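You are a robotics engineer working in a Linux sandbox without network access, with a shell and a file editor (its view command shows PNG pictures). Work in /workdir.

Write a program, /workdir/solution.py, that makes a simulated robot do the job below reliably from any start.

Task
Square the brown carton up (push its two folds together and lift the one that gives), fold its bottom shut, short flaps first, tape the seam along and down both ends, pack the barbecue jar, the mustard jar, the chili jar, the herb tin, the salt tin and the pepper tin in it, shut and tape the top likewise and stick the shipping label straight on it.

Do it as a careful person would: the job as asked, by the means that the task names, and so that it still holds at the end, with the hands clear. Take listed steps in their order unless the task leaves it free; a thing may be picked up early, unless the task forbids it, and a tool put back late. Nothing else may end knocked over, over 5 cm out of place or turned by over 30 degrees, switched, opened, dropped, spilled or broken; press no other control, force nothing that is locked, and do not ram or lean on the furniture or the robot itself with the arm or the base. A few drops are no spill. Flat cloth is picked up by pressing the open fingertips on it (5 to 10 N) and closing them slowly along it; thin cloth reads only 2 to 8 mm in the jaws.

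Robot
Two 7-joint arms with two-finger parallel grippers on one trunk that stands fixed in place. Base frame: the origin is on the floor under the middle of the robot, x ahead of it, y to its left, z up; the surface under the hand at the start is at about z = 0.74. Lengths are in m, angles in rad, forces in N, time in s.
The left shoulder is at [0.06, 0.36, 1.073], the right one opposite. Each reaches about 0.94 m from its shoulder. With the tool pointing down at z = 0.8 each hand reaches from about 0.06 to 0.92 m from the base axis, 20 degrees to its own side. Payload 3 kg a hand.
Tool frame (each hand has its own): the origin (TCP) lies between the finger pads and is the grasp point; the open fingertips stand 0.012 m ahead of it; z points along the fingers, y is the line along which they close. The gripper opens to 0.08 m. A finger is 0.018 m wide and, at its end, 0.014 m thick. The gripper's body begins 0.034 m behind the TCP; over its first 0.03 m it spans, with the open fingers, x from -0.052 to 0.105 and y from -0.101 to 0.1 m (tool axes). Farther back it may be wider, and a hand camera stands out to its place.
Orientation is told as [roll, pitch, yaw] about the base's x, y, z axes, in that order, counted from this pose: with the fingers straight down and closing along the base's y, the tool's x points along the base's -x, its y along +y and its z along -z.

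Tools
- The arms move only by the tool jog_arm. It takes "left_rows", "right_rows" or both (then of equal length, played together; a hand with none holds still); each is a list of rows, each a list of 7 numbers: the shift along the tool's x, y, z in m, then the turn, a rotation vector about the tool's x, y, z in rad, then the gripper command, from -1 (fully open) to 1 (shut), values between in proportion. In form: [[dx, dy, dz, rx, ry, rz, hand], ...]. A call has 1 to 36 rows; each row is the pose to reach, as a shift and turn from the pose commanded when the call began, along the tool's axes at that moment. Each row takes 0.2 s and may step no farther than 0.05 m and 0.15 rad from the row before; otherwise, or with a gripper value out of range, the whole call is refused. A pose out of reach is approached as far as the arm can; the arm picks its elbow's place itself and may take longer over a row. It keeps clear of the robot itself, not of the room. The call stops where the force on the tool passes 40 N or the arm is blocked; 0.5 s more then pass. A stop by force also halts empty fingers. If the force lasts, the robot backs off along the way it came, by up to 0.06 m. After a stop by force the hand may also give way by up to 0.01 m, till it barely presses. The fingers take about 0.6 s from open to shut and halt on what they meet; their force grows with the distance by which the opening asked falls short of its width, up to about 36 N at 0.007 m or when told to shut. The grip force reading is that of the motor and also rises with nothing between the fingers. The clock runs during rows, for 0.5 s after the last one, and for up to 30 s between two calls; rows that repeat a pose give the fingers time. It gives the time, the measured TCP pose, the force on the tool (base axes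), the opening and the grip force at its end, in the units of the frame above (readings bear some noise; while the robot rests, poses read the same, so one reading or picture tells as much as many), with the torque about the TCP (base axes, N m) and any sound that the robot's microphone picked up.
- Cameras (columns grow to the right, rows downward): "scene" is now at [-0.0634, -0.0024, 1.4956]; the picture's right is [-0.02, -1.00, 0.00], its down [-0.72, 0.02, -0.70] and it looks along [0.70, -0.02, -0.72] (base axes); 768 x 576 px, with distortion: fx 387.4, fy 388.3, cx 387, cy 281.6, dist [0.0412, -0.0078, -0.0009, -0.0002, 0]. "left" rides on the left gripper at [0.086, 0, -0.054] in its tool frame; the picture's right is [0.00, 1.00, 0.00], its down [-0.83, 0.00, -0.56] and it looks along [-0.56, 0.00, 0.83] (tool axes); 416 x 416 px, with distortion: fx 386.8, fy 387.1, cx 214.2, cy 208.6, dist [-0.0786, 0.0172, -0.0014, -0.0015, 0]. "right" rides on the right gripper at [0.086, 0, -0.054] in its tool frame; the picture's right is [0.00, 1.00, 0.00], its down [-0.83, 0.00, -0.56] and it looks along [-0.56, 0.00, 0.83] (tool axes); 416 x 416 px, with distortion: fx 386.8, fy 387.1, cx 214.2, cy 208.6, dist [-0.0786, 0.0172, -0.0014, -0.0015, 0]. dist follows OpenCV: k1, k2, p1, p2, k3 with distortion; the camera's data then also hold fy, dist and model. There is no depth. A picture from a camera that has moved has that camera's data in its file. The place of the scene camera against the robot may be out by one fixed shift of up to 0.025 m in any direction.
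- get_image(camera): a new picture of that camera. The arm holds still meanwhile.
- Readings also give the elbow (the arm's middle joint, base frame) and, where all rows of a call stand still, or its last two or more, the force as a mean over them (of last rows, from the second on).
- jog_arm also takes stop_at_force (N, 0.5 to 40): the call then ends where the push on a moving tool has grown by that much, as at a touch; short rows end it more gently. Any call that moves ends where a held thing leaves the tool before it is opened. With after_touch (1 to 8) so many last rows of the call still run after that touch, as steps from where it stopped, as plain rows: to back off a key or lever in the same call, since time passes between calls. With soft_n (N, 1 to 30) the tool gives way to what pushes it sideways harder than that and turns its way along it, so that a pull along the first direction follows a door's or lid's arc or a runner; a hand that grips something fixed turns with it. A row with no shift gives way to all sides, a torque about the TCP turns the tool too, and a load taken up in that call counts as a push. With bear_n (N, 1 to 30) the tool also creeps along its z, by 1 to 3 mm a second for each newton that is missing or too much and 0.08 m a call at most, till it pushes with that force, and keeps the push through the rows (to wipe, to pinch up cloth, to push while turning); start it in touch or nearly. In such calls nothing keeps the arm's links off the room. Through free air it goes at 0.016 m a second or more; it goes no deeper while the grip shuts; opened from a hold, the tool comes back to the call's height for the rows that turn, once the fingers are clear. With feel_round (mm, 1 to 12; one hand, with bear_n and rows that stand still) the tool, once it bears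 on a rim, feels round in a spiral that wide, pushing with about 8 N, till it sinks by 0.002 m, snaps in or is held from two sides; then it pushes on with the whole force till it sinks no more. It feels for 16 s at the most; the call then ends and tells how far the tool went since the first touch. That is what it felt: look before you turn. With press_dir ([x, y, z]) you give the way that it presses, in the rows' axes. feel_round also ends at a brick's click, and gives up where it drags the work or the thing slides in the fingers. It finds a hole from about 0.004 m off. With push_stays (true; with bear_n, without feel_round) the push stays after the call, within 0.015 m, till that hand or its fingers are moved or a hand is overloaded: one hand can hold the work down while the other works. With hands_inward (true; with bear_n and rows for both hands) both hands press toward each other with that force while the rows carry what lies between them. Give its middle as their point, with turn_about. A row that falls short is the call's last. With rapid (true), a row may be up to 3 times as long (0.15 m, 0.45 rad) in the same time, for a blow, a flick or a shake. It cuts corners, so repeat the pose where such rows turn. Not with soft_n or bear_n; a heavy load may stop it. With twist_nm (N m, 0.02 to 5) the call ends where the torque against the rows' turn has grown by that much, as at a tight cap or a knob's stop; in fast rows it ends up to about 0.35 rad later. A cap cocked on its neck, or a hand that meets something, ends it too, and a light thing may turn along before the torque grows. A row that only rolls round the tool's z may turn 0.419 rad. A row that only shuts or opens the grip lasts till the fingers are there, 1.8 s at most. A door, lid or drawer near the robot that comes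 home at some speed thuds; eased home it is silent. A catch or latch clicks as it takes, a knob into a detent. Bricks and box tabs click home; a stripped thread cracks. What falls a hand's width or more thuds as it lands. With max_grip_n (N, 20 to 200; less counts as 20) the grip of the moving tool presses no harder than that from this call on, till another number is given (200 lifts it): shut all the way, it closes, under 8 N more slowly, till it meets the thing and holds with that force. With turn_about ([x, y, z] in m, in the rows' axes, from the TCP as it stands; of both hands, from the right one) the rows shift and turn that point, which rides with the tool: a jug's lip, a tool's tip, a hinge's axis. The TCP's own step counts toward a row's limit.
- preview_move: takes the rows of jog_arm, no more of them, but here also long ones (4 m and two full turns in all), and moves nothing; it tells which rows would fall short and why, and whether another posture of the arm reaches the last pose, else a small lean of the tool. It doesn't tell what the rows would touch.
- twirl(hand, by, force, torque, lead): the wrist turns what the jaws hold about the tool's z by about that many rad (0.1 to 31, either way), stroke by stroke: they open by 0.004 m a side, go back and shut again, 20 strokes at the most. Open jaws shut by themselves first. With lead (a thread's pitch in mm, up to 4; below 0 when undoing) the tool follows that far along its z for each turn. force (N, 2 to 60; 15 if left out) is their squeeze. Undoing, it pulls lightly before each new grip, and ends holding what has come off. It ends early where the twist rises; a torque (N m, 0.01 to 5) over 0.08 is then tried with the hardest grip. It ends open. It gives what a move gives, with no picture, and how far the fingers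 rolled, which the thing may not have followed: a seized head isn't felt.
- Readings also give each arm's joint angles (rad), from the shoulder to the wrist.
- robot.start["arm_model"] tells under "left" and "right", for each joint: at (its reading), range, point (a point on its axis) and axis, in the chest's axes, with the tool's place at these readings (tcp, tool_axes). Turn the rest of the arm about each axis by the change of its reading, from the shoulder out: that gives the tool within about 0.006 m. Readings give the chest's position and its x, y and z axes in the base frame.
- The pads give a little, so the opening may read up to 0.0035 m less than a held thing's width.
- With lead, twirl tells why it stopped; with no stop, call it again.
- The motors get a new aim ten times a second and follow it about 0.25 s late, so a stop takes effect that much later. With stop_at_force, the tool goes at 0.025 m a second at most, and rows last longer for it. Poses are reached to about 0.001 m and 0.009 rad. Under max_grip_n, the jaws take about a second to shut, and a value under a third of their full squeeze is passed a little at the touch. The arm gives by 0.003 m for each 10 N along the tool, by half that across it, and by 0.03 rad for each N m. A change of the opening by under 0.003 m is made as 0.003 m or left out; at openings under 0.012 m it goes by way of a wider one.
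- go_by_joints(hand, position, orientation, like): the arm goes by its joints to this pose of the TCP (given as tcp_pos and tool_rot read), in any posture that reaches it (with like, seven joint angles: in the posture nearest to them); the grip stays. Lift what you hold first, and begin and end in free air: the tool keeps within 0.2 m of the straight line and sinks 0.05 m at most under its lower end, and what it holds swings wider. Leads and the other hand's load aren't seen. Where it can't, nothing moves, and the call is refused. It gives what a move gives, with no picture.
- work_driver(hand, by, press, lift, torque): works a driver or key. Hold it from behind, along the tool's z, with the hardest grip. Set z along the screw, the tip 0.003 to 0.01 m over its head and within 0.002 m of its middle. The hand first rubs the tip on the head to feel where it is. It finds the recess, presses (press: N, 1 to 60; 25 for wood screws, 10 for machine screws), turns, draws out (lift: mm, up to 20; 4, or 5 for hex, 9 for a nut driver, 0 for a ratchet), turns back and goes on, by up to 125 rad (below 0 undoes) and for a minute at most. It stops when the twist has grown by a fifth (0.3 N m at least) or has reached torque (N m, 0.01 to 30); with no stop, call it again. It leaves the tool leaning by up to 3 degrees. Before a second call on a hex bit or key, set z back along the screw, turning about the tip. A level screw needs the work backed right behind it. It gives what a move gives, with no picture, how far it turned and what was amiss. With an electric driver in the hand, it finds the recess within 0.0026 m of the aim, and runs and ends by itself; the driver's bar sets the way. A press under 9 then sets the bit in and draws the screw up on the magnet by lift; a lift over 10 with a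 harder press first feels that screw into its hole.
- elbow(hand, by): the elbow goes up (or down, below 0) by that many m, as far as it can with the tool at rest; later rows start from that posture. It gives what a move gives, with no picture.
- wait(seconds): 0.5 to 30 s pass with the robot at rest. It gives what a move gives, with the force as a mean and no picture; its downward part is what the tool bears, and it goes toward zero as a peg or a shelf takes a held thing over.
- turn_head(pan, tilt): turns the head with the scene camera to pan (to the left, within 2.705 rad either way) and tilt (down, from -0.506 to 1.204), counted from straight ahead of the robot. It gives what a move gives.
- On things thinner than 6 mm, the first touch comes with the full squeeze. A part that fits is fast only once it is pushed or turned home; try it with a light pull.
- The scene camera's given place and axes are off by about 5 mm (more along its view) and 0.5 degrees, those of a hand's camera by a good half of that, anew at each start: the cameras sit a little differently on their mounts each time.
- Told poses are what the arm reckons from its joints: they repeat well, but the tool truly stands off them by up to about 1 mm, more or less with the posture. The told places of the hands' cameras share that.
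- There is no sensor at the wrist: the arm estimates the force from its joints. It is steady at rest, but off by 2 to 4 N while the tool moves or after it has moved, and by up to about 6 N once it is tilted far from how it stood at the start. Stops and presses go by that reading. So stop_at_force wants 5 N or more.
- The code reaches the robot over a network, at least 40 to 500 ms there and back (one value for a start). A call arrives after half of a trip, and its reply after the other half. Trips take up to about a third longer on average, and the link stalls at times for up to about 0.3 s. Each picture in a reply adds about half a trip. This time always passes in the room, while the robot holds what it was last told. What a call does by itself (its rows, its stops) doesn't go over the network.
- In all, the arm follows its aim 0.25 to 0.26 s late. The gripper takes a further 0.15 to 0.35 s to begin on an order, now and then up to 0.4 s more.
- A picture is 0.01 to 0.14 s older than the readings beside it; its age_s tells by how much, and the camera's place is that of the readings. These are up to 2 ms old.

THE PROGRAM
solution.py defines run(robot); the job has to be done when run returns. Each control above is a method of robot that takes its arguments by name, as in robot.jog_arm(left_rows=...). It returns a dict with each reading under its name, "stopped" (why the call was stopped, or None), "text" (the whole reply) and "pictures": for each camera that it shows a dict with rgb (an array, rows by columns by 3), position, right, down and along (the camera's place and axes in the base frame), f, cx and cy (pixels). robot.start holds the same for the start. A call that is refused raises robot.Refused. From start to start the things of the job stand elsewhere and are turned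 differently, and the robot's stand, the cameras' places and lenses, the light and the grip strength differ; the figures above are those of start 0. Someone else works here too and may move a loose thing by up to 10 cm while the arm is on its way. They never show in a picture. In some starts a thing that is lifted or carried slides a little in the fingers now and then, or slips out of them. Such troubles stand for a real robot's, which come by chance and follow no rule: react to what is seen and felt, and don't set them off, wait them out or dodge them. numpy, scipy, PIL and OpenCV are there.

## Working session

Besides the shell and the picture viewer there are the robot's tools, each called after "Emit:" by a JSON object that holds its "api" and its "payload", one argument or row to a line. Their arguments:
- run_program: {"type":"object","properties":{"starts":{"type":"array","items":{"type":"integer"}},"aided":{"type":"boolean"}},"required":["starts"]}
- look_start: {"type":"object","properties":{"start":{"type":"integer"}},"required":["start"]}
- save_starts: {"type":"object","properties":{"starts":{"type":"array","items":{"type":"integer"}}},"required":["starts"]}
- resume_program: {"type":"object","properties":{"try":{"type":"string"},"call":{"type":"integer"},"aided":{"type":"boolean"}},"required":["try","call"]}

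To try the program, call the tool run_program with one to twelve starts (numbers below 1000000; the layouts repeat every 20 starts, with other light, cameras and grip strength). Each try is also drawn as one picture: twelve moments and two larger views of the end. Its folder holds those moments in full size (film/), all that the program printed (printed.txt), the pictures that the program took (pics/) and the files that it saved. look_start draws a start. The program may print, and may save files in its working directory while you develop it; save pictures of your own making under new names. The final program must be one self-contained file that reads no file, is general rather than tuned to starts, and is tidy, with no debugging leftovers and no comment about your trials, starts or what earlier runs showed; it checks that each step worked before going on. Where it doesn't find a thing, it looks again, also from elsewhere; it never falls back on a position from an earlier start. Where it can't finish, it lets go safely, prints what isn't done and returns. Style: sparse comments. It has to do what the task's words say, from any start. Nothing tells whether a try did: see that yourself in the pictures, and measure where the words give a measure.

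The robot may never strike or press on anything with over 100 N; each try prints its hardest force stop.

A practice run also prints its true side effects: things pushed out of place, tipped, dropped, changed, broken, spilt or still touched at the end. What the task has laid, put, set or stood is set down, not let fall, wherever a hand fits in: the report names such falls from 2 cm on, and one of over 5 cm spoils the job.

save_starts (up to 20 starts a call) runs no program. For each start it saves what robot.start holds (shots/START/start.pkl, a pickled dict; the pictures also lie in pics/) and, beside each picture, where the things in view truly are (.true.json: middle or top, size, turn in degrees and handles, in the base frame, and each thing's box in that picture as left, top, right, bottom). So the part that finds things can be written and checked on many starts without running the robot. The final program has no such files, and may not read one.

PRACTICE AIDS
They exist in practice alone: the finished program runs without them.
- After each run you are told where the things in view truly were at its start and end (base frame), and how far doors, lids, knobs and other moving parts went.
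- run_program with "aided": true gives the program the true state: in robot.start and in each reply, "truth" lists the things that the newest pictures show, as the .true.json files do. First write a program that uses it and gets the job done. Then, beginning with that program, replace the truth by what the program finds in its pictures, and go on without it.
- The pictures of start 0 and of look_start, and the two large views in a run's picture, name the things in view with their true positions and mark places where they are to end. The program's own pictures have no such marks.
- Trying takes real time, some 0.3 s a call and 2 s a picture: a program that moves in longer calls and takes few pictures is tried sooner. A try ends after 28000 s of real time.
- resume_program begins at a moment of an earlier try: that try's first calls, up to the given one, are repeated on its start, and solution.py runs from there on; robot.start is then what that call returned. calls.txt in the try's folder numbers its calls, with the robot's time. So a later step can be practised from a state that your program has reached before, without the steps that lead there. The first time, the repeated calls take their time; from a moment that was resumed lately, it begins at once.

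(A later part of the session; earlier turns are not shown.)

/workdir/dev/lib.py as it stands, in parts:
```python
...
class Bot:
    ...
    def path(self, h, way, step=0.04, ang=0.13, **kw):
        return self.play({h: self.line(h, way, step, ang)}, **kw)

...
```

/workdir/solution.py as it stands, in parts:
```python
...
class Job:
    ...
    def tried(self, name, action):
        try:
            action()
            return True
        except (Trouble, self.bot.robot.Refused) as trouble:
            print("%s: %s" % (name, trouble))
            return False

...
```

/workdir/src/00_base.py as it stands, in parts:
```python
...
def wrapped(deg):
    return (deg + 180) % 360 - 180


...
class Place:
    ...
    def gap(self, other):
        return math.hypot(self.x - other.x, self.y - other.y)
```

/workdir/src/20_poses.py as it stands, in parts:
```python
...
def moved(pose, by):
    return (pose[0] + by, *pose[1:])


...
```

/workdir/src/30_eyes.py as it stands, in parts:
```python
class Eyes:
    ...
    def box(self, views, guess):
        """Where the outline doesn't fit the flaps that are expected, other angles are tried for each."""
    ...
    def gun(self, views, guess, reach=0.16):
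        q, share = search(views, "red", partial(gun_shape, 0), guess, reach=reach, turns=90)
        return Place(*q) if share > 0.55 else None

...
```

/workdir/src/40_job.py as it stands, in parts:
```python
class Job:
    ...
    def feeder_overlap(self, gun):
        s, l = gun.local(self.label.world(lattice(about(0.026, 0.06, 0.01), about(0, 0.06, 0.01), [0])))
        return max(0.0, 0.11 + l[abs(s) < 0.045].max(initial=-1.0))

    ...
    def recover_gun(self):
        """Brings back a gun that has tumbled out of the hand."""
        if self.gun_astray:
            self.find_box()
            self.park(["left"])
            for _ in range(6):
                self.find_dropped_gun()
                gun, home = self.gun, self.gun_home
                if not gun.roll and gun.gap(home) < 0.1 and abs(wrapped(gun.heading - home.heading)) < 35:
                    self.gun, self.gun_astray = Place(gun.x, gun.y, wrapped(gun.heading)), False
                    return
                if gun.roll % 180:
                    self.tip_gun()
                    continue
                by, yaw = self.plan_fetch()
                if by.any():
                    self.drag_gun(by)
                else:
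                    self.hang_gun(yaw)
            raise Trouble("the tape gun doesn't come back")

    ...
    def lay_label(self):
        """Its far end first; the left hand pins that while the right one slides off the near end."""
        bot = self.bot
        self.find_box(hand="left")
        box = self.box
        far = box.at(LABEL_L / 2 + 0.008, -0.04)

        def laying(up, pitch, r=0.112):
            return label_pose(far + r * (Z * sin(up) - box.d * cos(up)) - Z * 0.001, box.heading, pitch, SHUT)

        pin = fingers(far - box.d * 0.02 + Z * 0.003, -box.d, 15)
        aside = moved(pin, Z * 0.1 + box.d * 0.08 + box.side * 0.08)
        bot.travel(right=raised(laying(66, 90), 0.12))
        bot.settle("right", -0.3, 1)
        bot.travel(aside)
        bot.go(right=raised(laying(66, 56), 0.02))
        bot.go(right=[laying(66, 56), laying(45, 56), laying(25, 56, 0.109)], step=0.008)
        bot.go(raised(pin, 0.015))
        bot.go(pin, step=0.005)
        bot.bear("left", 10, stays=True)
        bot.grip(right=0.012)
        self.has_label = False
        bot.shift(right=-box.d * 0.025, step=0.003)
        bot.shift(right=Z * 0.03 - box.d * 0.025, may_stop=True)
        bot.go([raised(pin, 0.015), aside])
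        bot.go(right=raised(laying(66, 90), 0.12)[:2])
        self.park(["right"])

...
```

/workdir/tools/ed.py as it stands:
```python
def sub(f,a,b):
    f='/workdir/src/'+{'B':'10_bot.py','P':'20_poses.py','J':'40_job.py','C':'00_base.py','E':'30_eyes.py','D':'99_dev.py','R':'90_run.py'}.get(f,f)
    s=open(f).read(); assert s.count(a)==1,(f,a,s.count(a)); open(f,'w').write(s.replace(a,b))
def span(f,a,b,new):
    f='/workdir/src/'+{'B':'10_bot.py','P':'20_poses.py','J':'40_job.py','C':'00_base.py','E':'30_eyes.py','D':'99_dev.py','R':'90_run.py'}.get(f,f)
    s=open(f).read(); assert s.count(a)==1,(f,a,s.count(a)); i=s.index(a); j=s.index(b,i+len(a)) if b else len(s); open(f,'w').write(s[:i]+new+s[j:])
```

```bash
cd /workdir && python3 - <<'E'
import sys; sys.path.insert(0,'tools')
from ed import *
sub('J',"aside = moved(pin, Z * 0.1 + box.d * 0.08 + box.side * 0.08)","aside = moved(pin, Z * 0.1 + box.d * 0.08 + box.side * 0.12)")
sub('J',"""                if not gun.roll and gun.gap(home) < 0.1 and abs(wrapped(gun.heading - home.heading)) < 35:
""","""                askew = abs(wrapped(gun.heading - home.heading)) > 35
                if not (gun.roll or askew or gun.gap(home) > 0.1 or self.feeder_overlap(gun) > 0.05):
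""")
E
sed -n 236,636p src/40_job.py; cat build.py | head -60
```

```text
    def others(self, name):
        return np.array([p for n, p in self.items.items() if n != name and n not in self.packed]).reshape(-1, 2)

    def free_spot(self, name, wanted=0.1):
        spots = self.table.world(lattice(np.arange(0.06, TABLE_DEPTH - 0.1, 0.01), np.arange(0, TABLE_HALF - 0.06, 0.01), [0]))[:, :2]
        reach = np.linalg.norm(spots - self.shoulder["left"], axis=1)
        s, l = self.leaflet.local(spots)
        spots = spots[(reach > 0.35) & (reach < 0.74) & ((s < -0.07) | (l > 0.29)) & ~self.in_the_way(spots, 0.012)]
        room = np.linalg.norm(spots[:, None] - self.others(name), axis=2).min(axis=1, initial=1.0)
        if not (room > 0.08).any():
            raise Trouble("no room to set the %s aside" % name)
        cost = np.linalg.norm(spots - self.items[name], axis=1) + 5 * np.maximum(wanted - room, 0) + (room <= 0.08)
        return spots[np.argmin(cost)]

    def grasp_point(self, name, p):
        return np.r_[p, TABLE + ITEMS[name] - GRASP_DEPTH]

    def room(self, points, carton=(0.2, 0.165), name=None):
        """How far the points keep from the things on the table, but for the named one; carton holds its half sizes."""
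        z = points[..., 2] - TABLE
        s, l = self.leaflet.local(points)
        gaps = [np.maximum(0.577 * z - s, abs(l) - 0.21) - 0.012]
        s, l = self.label.local(points)
        gaps.append(np.max([abs(s - 0.026) - 0.06, abs(l) - 0.06, z - FEEDER], axis=0))
        if self.box:
            s, l = self.box.local(points)
            gaps.append(np.maximum(abs(s) - carton[0], abs(l) - carton[1]))
        for other in set(self.items) - {name, *self.packed}:
            aside = np.linalg.norm(points[..., :2] - self.items[other], axis=-1) - 0.026
            gaps.append(np.hypot(np.maximum(aside, 0), np.maximum(z - ITEMS[other], 0)))
        return np.min(gaps)

    def grasp(self, name, p, leans, like=-50):
        """How much room the hand lacks at an item at p, and the yaw and lean at which it lacks least."""
        shoulder = self.shoulder["left"]

        def lack(yaw, lean):
            R = down(yaw) @ turn(Y, -lean)
            reach = norm(p - 0.21 * R[:2, 2] - shoulder)
            room = self.room(self.grasp_point(name, p) + HAND_POINTS @ R.T, name=name)
            return max(0.008 - room, 0) + max(0.325 - reach, reach - 0.78, 0)

        options = [(lack(yaw, lean), yaw, lean) for yaw in bearing(p - shoulder) + np.arange(-170, 81, 10) for lean in leans]
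        return min(options, key=lambda o: 2e4 * o[0] + abs(o[1] - like) + 5 * abs(o[2]))

    def hover(self, name, p, leans):
        _, yaw, lean = self.grasp(name, p, leans)
        self.bot.rise(self.HOVER, ["left"])
        self.bot.travel((np.r_[p, self.HOVER], down(yaw) @ turn(Y, -lean), 0.076))
        return yaw, lean

    def pick(self, name, leans):
        bot = self.bot
        yaw, lean = self.hover(name, self.items[name], leans)
        p = self.grasp_point(name, self.items[name])
        bot.go(p + Z * 0.04)
        if not self.eyes.item(self.eyes.look("left"), name, lattice(about(p[0], 0.008, 0.002), about(p[1], 0.008, 0.002))):
            raise Trouble("the %s has moved" % name)
        self.take(name, p, 0.056)
        return yaw, lean

    def take(self, name, p, widest):
        bot = self.bot
        bot.go(p, stop_at_force=10)
        bot.grip(SHUT)
        if not 0.043 < bot.width("left") < widest:
            raise Trouble("missed the " + name)
        self.held = p, bot.R["left"]

    def set_down(self, p, R):
        """Lowers what the left hand holds till it stands, and lets go."""
        bot = self.bot
        bot.go((p + Z * 0.018, R), step=0.03)
        bot.go(p - Z * 0.003, step=0.003, stop_at_force=6, may_stop=True)
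        bot.grip(max(bot.width("left"), 0.049) + 0.009)
        self.held = None
        bot.go([bot.p["left"] + Z * 0.02 - R[:, 1] * R[2, 1] * 0.02, np.r_[p[:2] - R[:2, 2] * 0.03, self.HOVER]])

    def set_aside(self, name):
        self.find_item(name, self.LEANS)
        spot = self.free_spot(name)
        yaw, lean = self.pick(name, self.LEANS)
        start = self.bot.p["left"]
        R = down(self.grasp(name, spot, [lean], yaw)[1]) @ turn(Y, -lean)
        way = start[:2] + np.linspace(0, 1, 30)[:, None] * (spot - start[:2])
        crowded = np.linalg.norm(way[:, None] - self.others(name), axis=2).min(initial=1.0) < 0.1
        lift = Z * (0.09 if crowded else 0.025)
        end = np.r_[spot, start[2]]
        self.bot.go([start + lift] * 2 + [(end + lift, R)] * 2, step=0.03)
        self.items[name] = spot
        self.set_down(end, R)

    def shortfall(self, name, p, R):
        """How much room and reach the left hand lacks for coming to a pose along its fingers, if need be under a flap."""
        arm, points = self.bot.arm["left"], p + np.vstack([HAND_POINTS, WRIST_POINTS]) @ R.T
        height = points[:, 2] - TABLE
        flare = CARD + np.clip((height - 0.085) * 1.73, 0, 0.076)
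        room = min(self.room(points, (HALF_L + flare, HALF_W + flare), name), self.room(points - R[:, 2] * 0.12, name=name), height.min())
        lack, q = max(0.008 - room, 0), arm.posture(p, R)
        for point in (p, self.above(p, R)):
            q, error = arm.solve(point, R, q)
            lack += 3 * error + max(0.15 - min(arm.margin(q), q[5]), 0) / 5
        return lack

    def above(self, p, R):
        return np.r_[p[:2] - R[:2, 2] * 0.12, self.HOVER - 0.02]

    def fallen_grips(self, name, item):
        """Each with whether it can stand the item up, which takes a hand that leans toward the lid."""
        askew = (-22, 0, 22)
        across = [yaw + by for yaw in (90, 270) for by in askew]
        by_ends = [yaw + by for yaw in (0, 180) for by in (askew if "tin" in name else [0])]
        for yaw, lean in product(across + by_ends if item.roll else range(0, 360, 30), (0, 28, -20, -50 if item.roll else -65)):
            R = down(item.heading + yaw) @ turn(Y, -lean)
            to_lid = np.clip(-R[:, 2] @ item.side / 0.4, -1, 1) * (yaw % 90 == 0)
            p = item.at(0, to_lid * (ITEMS[name] / 2 - 0.016), ITEM_R) if item.roll else self.grasp_point(name, item.xy)
            yield p, R, bool(item.roll and to_lid == 1)

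    def fetch_item(self, name, item):
        """To a free spot, where it is stood up or else laid so that this can be done next."""
        bot, spot, half = self.bot, self.free_spot(name, 0.2), ITEMS[name] / 2
        grips = sorted(self.fallen_grips(name, item), key=lambda g: self.shortfall(name, *g[:2]) + 0.002 * (g[1][2, 2] - 2 * g[2]))
        p, R, rights = grips[self.misses]
        self.misses += 1
        if self.shortfall(name, p, R) > 0.05:
            raise Trouble("the %s lies out of reach" % name)
        lies = item.roll and not rights

        def end(yaw):
            T = turn(Z, yaw) @ turn(item.d, 82 * rights)
            return np.r_[spot, TABLE + (ITEM_R if lies else half)] + T @ (p - item.at(z=ITEM_R if item.roll else half)), T @ R

        def cost(yaw):
            later = [g for g in self.fallen_grips(name, Place(*spot, item.heading + yaw, roll=90)) if g[2] and lies]
            return self.shortfall(name, *end(yaw)) + min((self.shortfall(name, *g[:2]) for g in later), default=0) + abs(yaw) / 1e5

        p_end, R_end = end(min(range(-180, 180, 30), key=cost))
        way = [self.above(p, R), p - R[:, 2] * 0.12]
        bot.travel((way[0], R, OPEN))
        bot.go(way + [p - R[:, 2] * 0.04])
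        self.take(name, p, 0.077)
        bot.go(way[::-1], step=0.02)
        bot.travel((self.above(p_end, R_end), R_end))
        self.items[name], self.misses = spot, 0
        bot.go(p_end + Z * 0.1)
        self.set_down(p_end, R_end)

    def restore_item(self):
        """After a trouble with an item, which may have fallen over or come to stand where it is hard to take."""
        name = self.in_doubt
        for _ in range(4):
            item = name and self.find_fallen_item(name)
            if not item or (not item.roll and self.grasp(name, item.xy, self.LEANS)[0] < 0.004):
                return
            self.fetch_item(name, item)
        raise Trouble("the %s doesn't stand up" % name)

    def awkward(self, name):
        return self.grasp(name, self.items[name], [packing_lean(name)])[0] > 0.004

    def clear_site(self):
        self.restore_item()
        for name in sorted(self.items, key=lambda n: -self.items[n][1]):
            if self.in_the_way(self.items[name]) or self.awkward(name):
                self.set_aside(name)
        self.in_doubt = None

    def in_carton(self, name):
        inside = self.box.world(lattice(about(0, 0.099, 0.003), about(0, 0.063, 0.003), [0]))[:, :2]
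        return self.eyes.item(self.eyes.look("left"), name, inside, 0.006)

    def retake(self, name):
        """Tells whether an item has slipped into the carton, and takes it again where a finger fits in beside it."""
        bot = self.bot
        self.park(["left"])
        self.find_box(hand="right")
        box = self.box
        bot.travel((box.at(0, 0.03, 0.16), axes(-Z, box.side), 0.076))
        item = self.in_carton(name)
        if item and abs(box.local(item.xy)[0]) < 0.08:
            s, l = box.local(item.xy)
            p, R = packing(box, name, s, l)
            p[:2] = box.at(s * 0.925, l)[:2]
            bot.go([(p + Z * 0.14, R, 0.061), p + Z * 0.04])
            self.take(name, p, 0.056)
        return bool(item)

    def pack(self, name):
        bot, leans = self.bot, [packing_lean(name)]
        self.stand_beside(self.box)
        if not (self.in_doubt and self.retake(name)):
            self.restore_item()
            self.find_item(name, leans)
            if self.awkward(name):
                self.set_aside(name)
                self.find_item(name, leans)
            self.pick(name, leans)
            self.find_box(hand="right")
        if self.held:
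            p, R = packing(self.box, name, *slot(name))
            high = TABLE + 0.17 + ITEMS[name]
            bot.rise(high, ["left"])
            bot.travel((np.r_[p[:2], high], R))
            self.set_down(p, R)
        if not self.in_carton(name):
            raise Trouble("it doesn't stand in the carton")
        self.packed.append(name)
        self.in_doubt = None

    # The carton

    def drag(self):
        bot, path = self.bot, self.drag_path()
        if path[0].gap(path[-1]) < 0.01 and abs(path[0].heading) < 4:
            return
        left, right = ([(flat.at(0, s * 0.11, z + 0.009), axes(-Z, s * flat.side), 0.03) for flat in path]
                       for s, z in ((1, 0.0107), (-1, 0.0137)))
        bot.travel(raised(left[0], 0.16), raised(right[0], 0.16))
        bot.go(raised(left[0], 0.012), raised(right[0], 0.012))
        bot.go([left[0]] * 2 + left, [right[0]] * 2 + right, step=0.006)
        self.flat = path[-1]
        self.find_flat()
        if self.flat.gap(path[-1]) > 0.025 or abs(self.flat.heading) > 8:
            raise Trouble("the carton didn't come along")

    def square(self):
        bot, self.box = self.bot, None
        self.find_flat()
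        self.drag()
        flat = self.flat

        def sweep(degrees, press):
            bot.play({"right": [squaring(flat, deg, press)[1] for deg in degrees]})

        left, right = squaring(flat, 2, firm=0.7)
        outside = moved(left, flat.side * 0.022), moved(right, -flat.side * 0.022)
        bot.travel(*(raised(pose, 0.16) for pose in outside))
        bot.go(*(raised(pose, 0.02) for pose in outside))
        bot.go(*outside, step=0.01)
        bot.go(left, right, step=0.003)
        squeeze = (bot.force("left") - bot.force("right")) @ flat.side / 2
        if squeeze < 12:
            raise Trouble("the hands didn't meet the carton's folds")
        firm = min(0.7 + (32 - squeeze) / 40, 1.2)
        rising = [squaring(flat, deg, firm=firm) for deg in np.r_[2, 2, 2, 3.5:14:1.5, 16:107:3]]
        bot.play(dict(zip(HANDS, zip(*rising))))
        bot.go(right=squaring(flat, 107, 0.005)[1], step=0.002)
        p = bot.p["left"]
        bot.go([p + flat.side * 0.03 + Z * 0.02, p + flat.side * 0.07 + Z * 0.1,
                (p + flat.side * 0.22 + Z * 0.24, down(-45))])
        sweep(np.r_[110:134:3], 0.005)
        bot.wait(28)  # the creases need time to take the bend
        sweep(np.r_[131:99:-3], 0.001)
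        sweep(np.r_[98:87:-3], -0.004)
        p = bot.p["right"]
        bot.go(right=[p - flat.side * 0.05 + Z * 0.03, p - flat.side * 0.08 + Z * 0.1], step=0.015)
        self.box = Place(*flat.at(0, FOLD - 0.11 - HALF_L)[:2], flat.heading)
        self.find_tube()

    def move_box(self, start, end, headings, half, rolls=(0, 0), height=None, w=0.07):
        """Pinches the carton at start and leaves it with the pinch at end; it is rolled at that height or, with none, slid."""
        bot, tilt = self.bot, 12
        wide, tight = half + 0.022, half - 0.007

        def key(k, gap, up=0.0, z=None):
            p = (start, end)[k]
            return (*p[:2], p[2] + up if z is None else TABLE + z, headings[k], gap, rolls[k])

        def carry(step, *keys):
            rows = [pinching(k[:3], -Place(0, 0, k[3]).side, k[4], k[5], tilt, w) for k in blend(keys, (step, step, step, 3, 0.004, 6))]
            bot.play(dict(zip(HANDS, zip(*rows))))

        beside = pinching(start, -Place(0, 0, headings[0]).side, wide, rolls[0], tilt, w)
        bot.travel(*(raised(pose, 0.2) for pose in beside))
        bot.elbows_up()
        bot.go(*beside)
        carry(0.02, key(0, wide), key(0, tight))
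        if height:
            carry(0.012, key(0, tight), key(0, tight, 0.02), key(0, tight, z=height), key(1, tight, z=height))
            bot.elbows_up()
            carry(0.012, key(1, tight, z=height), key(1, tight, 0.012))
            carry(0.003, key(1, tight, 0.012), key(1, tight, -0.002))
        else:
            carry(0.008, key(0, tight), key(1, tight))
        carry(0.02, key(1, tight, -0.002), key(1, wide))
        bot.shift(Z * 0.2, Z * 0.2)

    def stand_up(self):
        site, height = self.site, 0.135
        if not self.box.top:
            self.find_tube()
            tube, ahead = self.box, height - HALF_W - CARD
            self.move_box(tube.at(z=height), vec(site.x + ahead, site.y, TABLE + FLAP + CARD / 2 + WALL / 2),
                          (tube.heading, 0), HALF_L + CARD, (55, -35), 0.21, 0.05)
            self.box = Place(site.x, site.y, 90, UPTURNED, STANDING)
        self.find_box()

    def line_up(self):
        """By the two short flaps."""
        bot, site = self.bot, self.site

        def hold(box, w, up=0.0):
            return [(box.at(s * (HALF_L + CARD / 2), 0, 0.061 + up), axes(-Z, s * box.side), w) for s in (1, -1)]

        self.find_box()
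        path = [Place(*k, UPTURNED, STANDING) for k in blend([self.box.key(), site.key()], (0.015, 0.015, 5))]
        bot.travel(*hold(self.box, 0.04, 0.08))
        bot.go(*hold(self.box, 0.04), step=0.02)
        bot.grip(SHUT, SHUT)
        bot.play(dict(zip(HANDS, zip(*(hold(box, SHUT) for box in path)))))
        bot.grip(0.03, 0.03)
        self.box = path[-1]
        self.find_box()
        if self.box.gap(site) > 0.02 or abs(self.box.heading - site.heading) > 6:
            raise Trouble("the carton didn't come along")

    def flip(self):
        site, height = self.site, 0.104
        if self.box.top == UPTURNED:
            self.find_box()
            box = self.box
            self.move_box(box.at(z=height - box.top), site.at(z=UPTURNED - height), (box.heading, site.heading),
                          HALF_W + CARD, (180, 0), 0.2)
            self.box = Place(*site.key(), UPRIGHT, STANDING)
        self.find_box()

    def reseat(self):
        """Slides a carton that has been pushed away back to the work place."""
        box, site = self.box, self.site
        if box.gap(site) > 0.018 or abs(box.heading - site.heading) > 5:
            self.move_box(box.at(z=-0.025), site.at(z=box.top - 0.025), (box.heading, site.heading), HALF_W + CARD)
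            self.box = Place(*site.key(), box.top, box.flaps)
            self.find_box()

    # Flaps

    def flare(self, kind):
        bot = self.bot
        keys = [(12, 0.068, 12), (-60, 0.068, 0), (-108 if kind == "long" else -118, 0.06, 0)]
        arcs = [flap_arc(hinge, keys, inside=True) for hinge in hinges(self.box, kind)]
        bot.travel(*(raised(arc[0], 0.05) for arc in arcs))
        bot.go(*(arc[:1] + arc + arc[-1:] * 8 for arc in arcs), step=0.02)
        bot.go(*(raised(arc[-1], 0.12)[0] + n * 0.025 for arc, (_, n) in zip(arcs, hinges(self.box, kind))))

    def fold_short(self):
        bot, pair, end = self.bot, hinges(self.box, "short"), (104, 0.052, 15)
        arcs = [flap_arc(hinge, [(min(rest, 0) - 3, 0.066, 0), (10, 0.066, 5), (55, 0.062, 10), end])
                for hinge, rest in zip(pair, self.box.flaps[2:])]
        n = min(map(len, arcs))
        arcs = [[arc[k] for k in np.linspace(0, len(arc) - 1, n).round().astype(int)] for arc in arcs]
        outside = [moved(arc[0], -inward * 0.014) for arc, (_, inward) in zip(arcs, pair)]
        bot.travel(*(raised(pose, 0.05) for pose in outside))
        bot.go(*outside, step=0.02)
        bot.go(*arcs, step=0.02)
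        bot.wait(10)
        bot.go(*(flap_arc(hinge, [end, (42, 0.062, 10)]) for hinge in pair))

    def fold_long(self):
        """The left hand keeps the short flaps down until the right long flap lies on them."""
        bot, box = self.bot, self.box
        pair = hinges(box, "long")
        arcs = [closing(hinge, rest - 2, 90) for hinge, rest in zip(pair, box.flaps)]
        outside = [moved(arc[0], -inward * 0.025) for arc, (_, inward) in zip(arcs, pair)]
        if box.flaps[1] < 26:
            holder = [holding(box, deg) for deg in np.linspace(50, 93, 12)]
            bot.travel(raised(holder[0], 0.06), raised(outside[1], 0.07))
            bot.go(raised(holder[0], 0.015), outside[1], step=0.025)
            bot.go(holder, step=0.008)
            bot.go(right=arcs[1], step=0.015)
            bot.go([moved(holder[-1], Z * 0.075 + box.side * 0.015), raised(outside[0], 0.08), outside[0]])
        else:
            bot.travel(*(raised(pose, 0.08) for pose in outside))
            bot.go(outside[0], outside[1:] + arcs[1], step=0.015)
        bot.go(arcs[0], step=0.015)
        bot.wait(25)
        bot.go(*(closing(hinge, 90, 20) for hinge in pair))

    def expect(self, state, what):
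        self.find_box(state)
        if np.any(abs(self.box.flaps - state) > (18, 18, 35, 35)):
            raise Trouble("the flaps aren't " + what)

    def shut(self):
        self.find_box((*self.box.flaps[:2], *np.minimum(self.box.flaps[2:], TUCKED[2:])))
        if self.box.flaps[1] < 26:
            if max(self.box.flaps[:2]) > -42:
                self.flare("long")
                self.expect((*FLARED[:2], *self.box.flaps[2:]), "out of the way")
            if min(self.box.flaps[2:]) < 30:
                self.fold_short()
                self.expect(TUCKED, "tucked in")
        if min(self.box.flaps[:2]) < 26:
            self.fold_long()
            self.expect(FOLDED, "folded")

    def open_top(self):
        self.find_box()
        if max(self.box.flaps[:2]) > -42:
            self.flare("long")
            self.expect((*FLARED[:2], *self.box.flaps[2:]), "open")
        self.flare("short")
#!/usr/bin/env python3
"""build.py [final] [-t] [-r RUN:STEP] [-l LAST] [-x extra.py]"""
import argparse,glob,pickle,py_compile
ap=argparse.ArgumentParser(); ap.add_argument('final',nargs='?'); ap.add_argument('-t',action='store_true'); ap.add_argument('-r'); ap.add_argument('-l',type=int,default=99); ap.add_argument('-x')
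a=ap.parse_args()
src=''.join(open(f).read() for f in sorted(glob.glob('/workdir/src/[0-9]*.py')) if 'dev' not in f)
if not a.final:
    blob=None
    if a.r:
        r,i=a.r.split(':'); d=sorted(glob.glob('/workdir/runs/%s*'%r))[0]
        st=pickle.load(open(d+'/states.pkl','rb'))[int(i)]; blob=pickle.dumps(st); print('resume',d.split('/')[-1],'call',st['calls'])
    src+='\n\nTRUE_EYES=%r\nLAST=%d\nRESUME=%r\n'%(a.t,a.l,blob)+open('/workdir/src/99_dev.py').read()
    if a.x: src+=open(a.x).read()
open('/workdir/solution.py','w').write(src); py_compile.compile('/workdir/solution.py',doraise=True)
```

```bash
cd /workdir && cat tools/drop.sh; cat src/90_run.py; sed -n 1,156p src/99_dev.py | cut -c1-200
```

```text
#!/bin/bash
# drop.sh RUN 'DROPS'
python3 -c "import sys;open('/workdir/dev/_d.py','w').write(open('/workdir/dev/gun_drop.py').read()%sys.argv[1])" "$2"
cd /workdir; ./build.py -r $1:6 -l 6 -x dev/_d.py


def run(robot):
    job = Job(robot)
    steps = job.steps()
    for k, (name, step) in enumerate(steps):
        if not job.attempt(name, step):
            print("Not done: " + ", ".join(name for name, _ in steps[k:]))
            return


# ---- practice overlay ----
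import pickle, traceback, types, copy
DEV = types.SimpleNamespace(calls=0, truth={}, log=[], shots=[], step="", f=None, scores=[], share=0)
np.set_printoptions(precision=3, suppress=True, linewidth=220)


def say(*a):
    DEV.f.write(" ".join(map(str, a)) + "\n"); DEV.f.flush()


_call = Bot.call
def call(self, name, **kw):
    DEV.calls += 1
    rep = _call(self, name, **kw)
    if name == "get_image":
        for t in rep.get("truth") or []:
            DEV.truth[t["name"]] = dict(t, call=DEV.calls)
        pic = {k: v for k, v in rep["pictures"][kw["camera"]].items()}
        DEV.shots.append(dict(step=DEV.step, call=DEV.calls, cam=kw["camera"], pic=pic, truth=rep.get("truth"),
                              read={k: v for k, v in self.last.items() if k.startswith(("left_", "right_"))}))
        return rep
    fr = [f for f in traceback.extract_stack() if f.filename == __file__ or "solution" in f.filename]
    where = ">".join("%s:%d" % (f.name, f.lineno) for f in fr if f.name in Job.__dict__)[-40:]
    line = "%4d %6.1f %-40s" % (DEV.calls, self.last["clock"], where)
    for h in HANDS:
        if h + "_rows" in kw or kw.get("hand") == h or name == "wait":
            line += " | %s %s F%s w%.4f q%s" % (h[0], self.pos(h), np.round(self.force(h)).astype(int), self.width(h), np.round(self.joints(h), 1))
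    extra = [l for l in rep["text"].splitlines() if not l.startswith(("left_", "right_", "clock", "chest", "head", "stops so far")) and "joints allow" not in l]
    say(line.replace("  ", " "), *(" >> " + e[:170] for e in extra))
    return rep
Bot.call = call


def tr(name):
    return DEV.truth.get(name)


def true_flaps():
    return " ".join("%s=%g" % ("".join(w[0] for w in n.split()[2:]), t["now"]) for n, t in sorted(DEV.truth.items()) if "now" in t and DEV.calls - t["call"] < 2 and abs(t["now"]) > 1.5 and abs(t["now"


def true_place(kind, guess, args):
    kind = kind.replace("dropped_", "").replace("fallen_", "")
    fresh = lambda n: tr(n) if tr(n) and DEV.calls - tr(n)["call"] < 2 else None
    t = fresh({"gun": "red tape gun", "label": "shipping label", "leaflet": "leaflet", "item": guess}.get(kind, "brown carton inside")) if kind != "table" else None
    if not t:
        return None
    if kind == "flat":
        h = t["yaw"] + 90; return Place(*Place(*t["top"][:2], h).at(0.045, -0.085)[:2], h)
    if kind == "tube":
        h = t["yaw"] + 90; return Place(*Place(*t["top"][:2], h).at(0.045)[:2], h)
    if kind == "box":
        return Place(*t["top"][:2], (t["yaw"] - guess.heading + 90) % 180 - 90 + guess.heading)
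    if kind == "gun":
        return Place(*Place(*t["handles"][0][:2], t["yaw"]).at(0.0585)[:2], t["yaw"])
    if kind == "leaflet":
        return Place(*Place(*t["centre"][:2], t["yaw"] + 90).at(-0.075)[:2], t["yaw"] + 90)
    return Place(*t["centre"][:2], t["yaw"] + 90 if kind == "label" else 0)


_search, _locate, _fit = search, locate, fit
def search(*a, **k):
    r = _search(*a, **k); DEV.scores.append("S%.2f" % r[1]); return r
def locate(*a, **k):
    r = _locate(*a, **k); DEV.scores.append("L%.2f" % r[1]); return r
def fit(*a, **k):
    r = _fit(*a, **k); DEV.share = r[1]; return r


def watch(kind):
    plain = getattr(Eyes, kind)
    def finder(self, views, guess, *a, **k):
        DEV.scores = []
        f = plain(self, views, guess, *a, **k)
        t = true_place(kind, guess, a)
        if DEV.shots:
            for s in DEV.shots[-len(views):]:
                s.update(what=kind, guess=guess if isinstance(guess, str) else (guess.key(), guess.top, guess.flaps), shifts=copy.deepcopy(self.shifts), white=dict(self.white))
        err = "" if not (f and t) else "err %d mm %.1f deg" % (f.gap(t) * 1000, (f.heading - t.heading + 90) % 180 - 90)
        bad = f and t and f.gap(t) > (0.005 if views[0].on_hand and kind != "tube" else 0.02)
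        if f or kind != "item" or (t and len(a[0]) > 3000):
            say("   see", kind, guess if "item" in kind else "", np.array(f.key()) if f else "NONE", *DEV.scores[-2:], "%.2f" % DEV.share, err, "BAD" if bad else "",
                *((np.round(f.flaps), "|", true_flaps()) if f and kind == "box" else ()),
                *((f and f.roll, "|", {k: v for k, v in (tr(guess) or {}).items() if k in ("centre", "tilt", "call")}) if kind == "fallen_item" else ()),
                *((f and f.roll, "|", {k: v for k, v in (tr("red tape gun") or {}).items() if k in ("centre", "yaw", "tilt", "call")}) if kind == "dropped_gun" else ()))
        return f
    setattr(Eyes, kind, finder)
for kind in ("table", "flat", "tube", "box", "gun", "dropped_gun", "label", "leaflet", "item", "fallen_item"):
    watch(kind)

_taped = Eyes.taped
def taped(self, views, box, points):
    r = _taped(self, views, box, points); say("   see taped %.2f" % r); DEV.shots[-1]["what"] = DEV.shots[-2]["what"] = "tails"; return r
Eyes.taped = taped

_print = print
def print(*a, **k):
    if "file" not in k:
        say("!!", *a); a = (" ".join(map(str, a))[:150],)
    _print(*a, **k)


def freeze(job):
    def plain(o):
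        return {k: (("Place", v.x, v.y, v.heading, v.top, v.flaps) if isinstance(v, Place) else v) for k, v in vars(o).items() if k not in ("bot", "eyes", "robot", "arm", "last")}
    return pickle.dumps(dict(job=plain(job), eyes=plain(job.eyes), bot=plain(job.bot), arm={h: vars(a) for h, a in job.bot.arm.items()}, truth=DEV.truth, calls=DEV.calls))


def thaw(job, blob):
    d = pickle.loads(blob)
    for o, n in ((job, "job"), (job.eyes, "eyes"), (job.bot, "bot")):
        for k, v in d[n].items():
            if k == "shoulder":
                continue
            setattr(o, k, Place(*v[1:]) if isinstance(v, tuple) and len(v) == 6 and v[0] == "Place" else v)
    for h in HANDS:
        vars(job.bot.arm[h]).update(d["arm"][h])
    DEV.truth, DEV.calls = d["truth"], d["calls"]


def run(robot):
    DEV.f = open("log.txt", "w")
    if RESUME:
        robot.start.setdefault("arm_model", pickle.loads(RESUME)["model"])
        for k in ("chest position", "chest axes"):
            robot.start.setdefault(k, pickle.loads(RESUME)[k])
    job = Job(robot)
    states, first = {}, 0
    keep = {"model": robot.start["arm_model"], **{k: robot.start[k] for k in ("chest position", "chest axes")}}
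    if RESUME:
        d = pickle.loads(RESUME); first = d["index"]; thaw(job, d["state"])
    try:
        for i, (name, step) in enumerate(job.steps()):
            if i < first:
                continue
            states[i] = dict(index=i, state=freeze(job), calls=DEV.calls, **keep)
            if i > LAST:
                break
            DEV.step = name; say("=== %d %s (after call %d)" % (i, name, DEV.calls))
            if not job.attempt(name, step):
                raise Trouble("gave up")
        print("END", DEV.step)
    except Exception as e:
        say(traceback.format_exc()); print("FAILED in", DEV.step, repr(e)[:200])
        try:
            for c in ("scene", "left", "right"):
                job.bot.call("get_image", camera=c)
            say("   ", true_flaps())
        except Exception:
            pass
    pickle.dump(states, open("states.pkl", "wb"))
    for s in DEV.shots:
        s["pic"]["rgb"] = cv2.imencode(".png", np.asarray(s["pic"]["rgb"], np.uint8))[1].tobytes()
    pickle.dump(DEV.shots, open("shots.pkl", "wb"))
```

```bash
cd /workdir && python3 - <<'E'
import sys; sys.path.insert(0,'tools')
from ed import *
sub('J',"except (Trouble, self.bot.robot.Refused) as trouble:","except (Trouble, self.bot.robot.Refused, ValueError) as trouble:")
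E
./build.py && grep -c "" solution.py && df -h /workdir | tail -1 && du -sh runs
```

```text
2037
/dev/vda        252G   11G   71G  13% /
7.8G	runs
```

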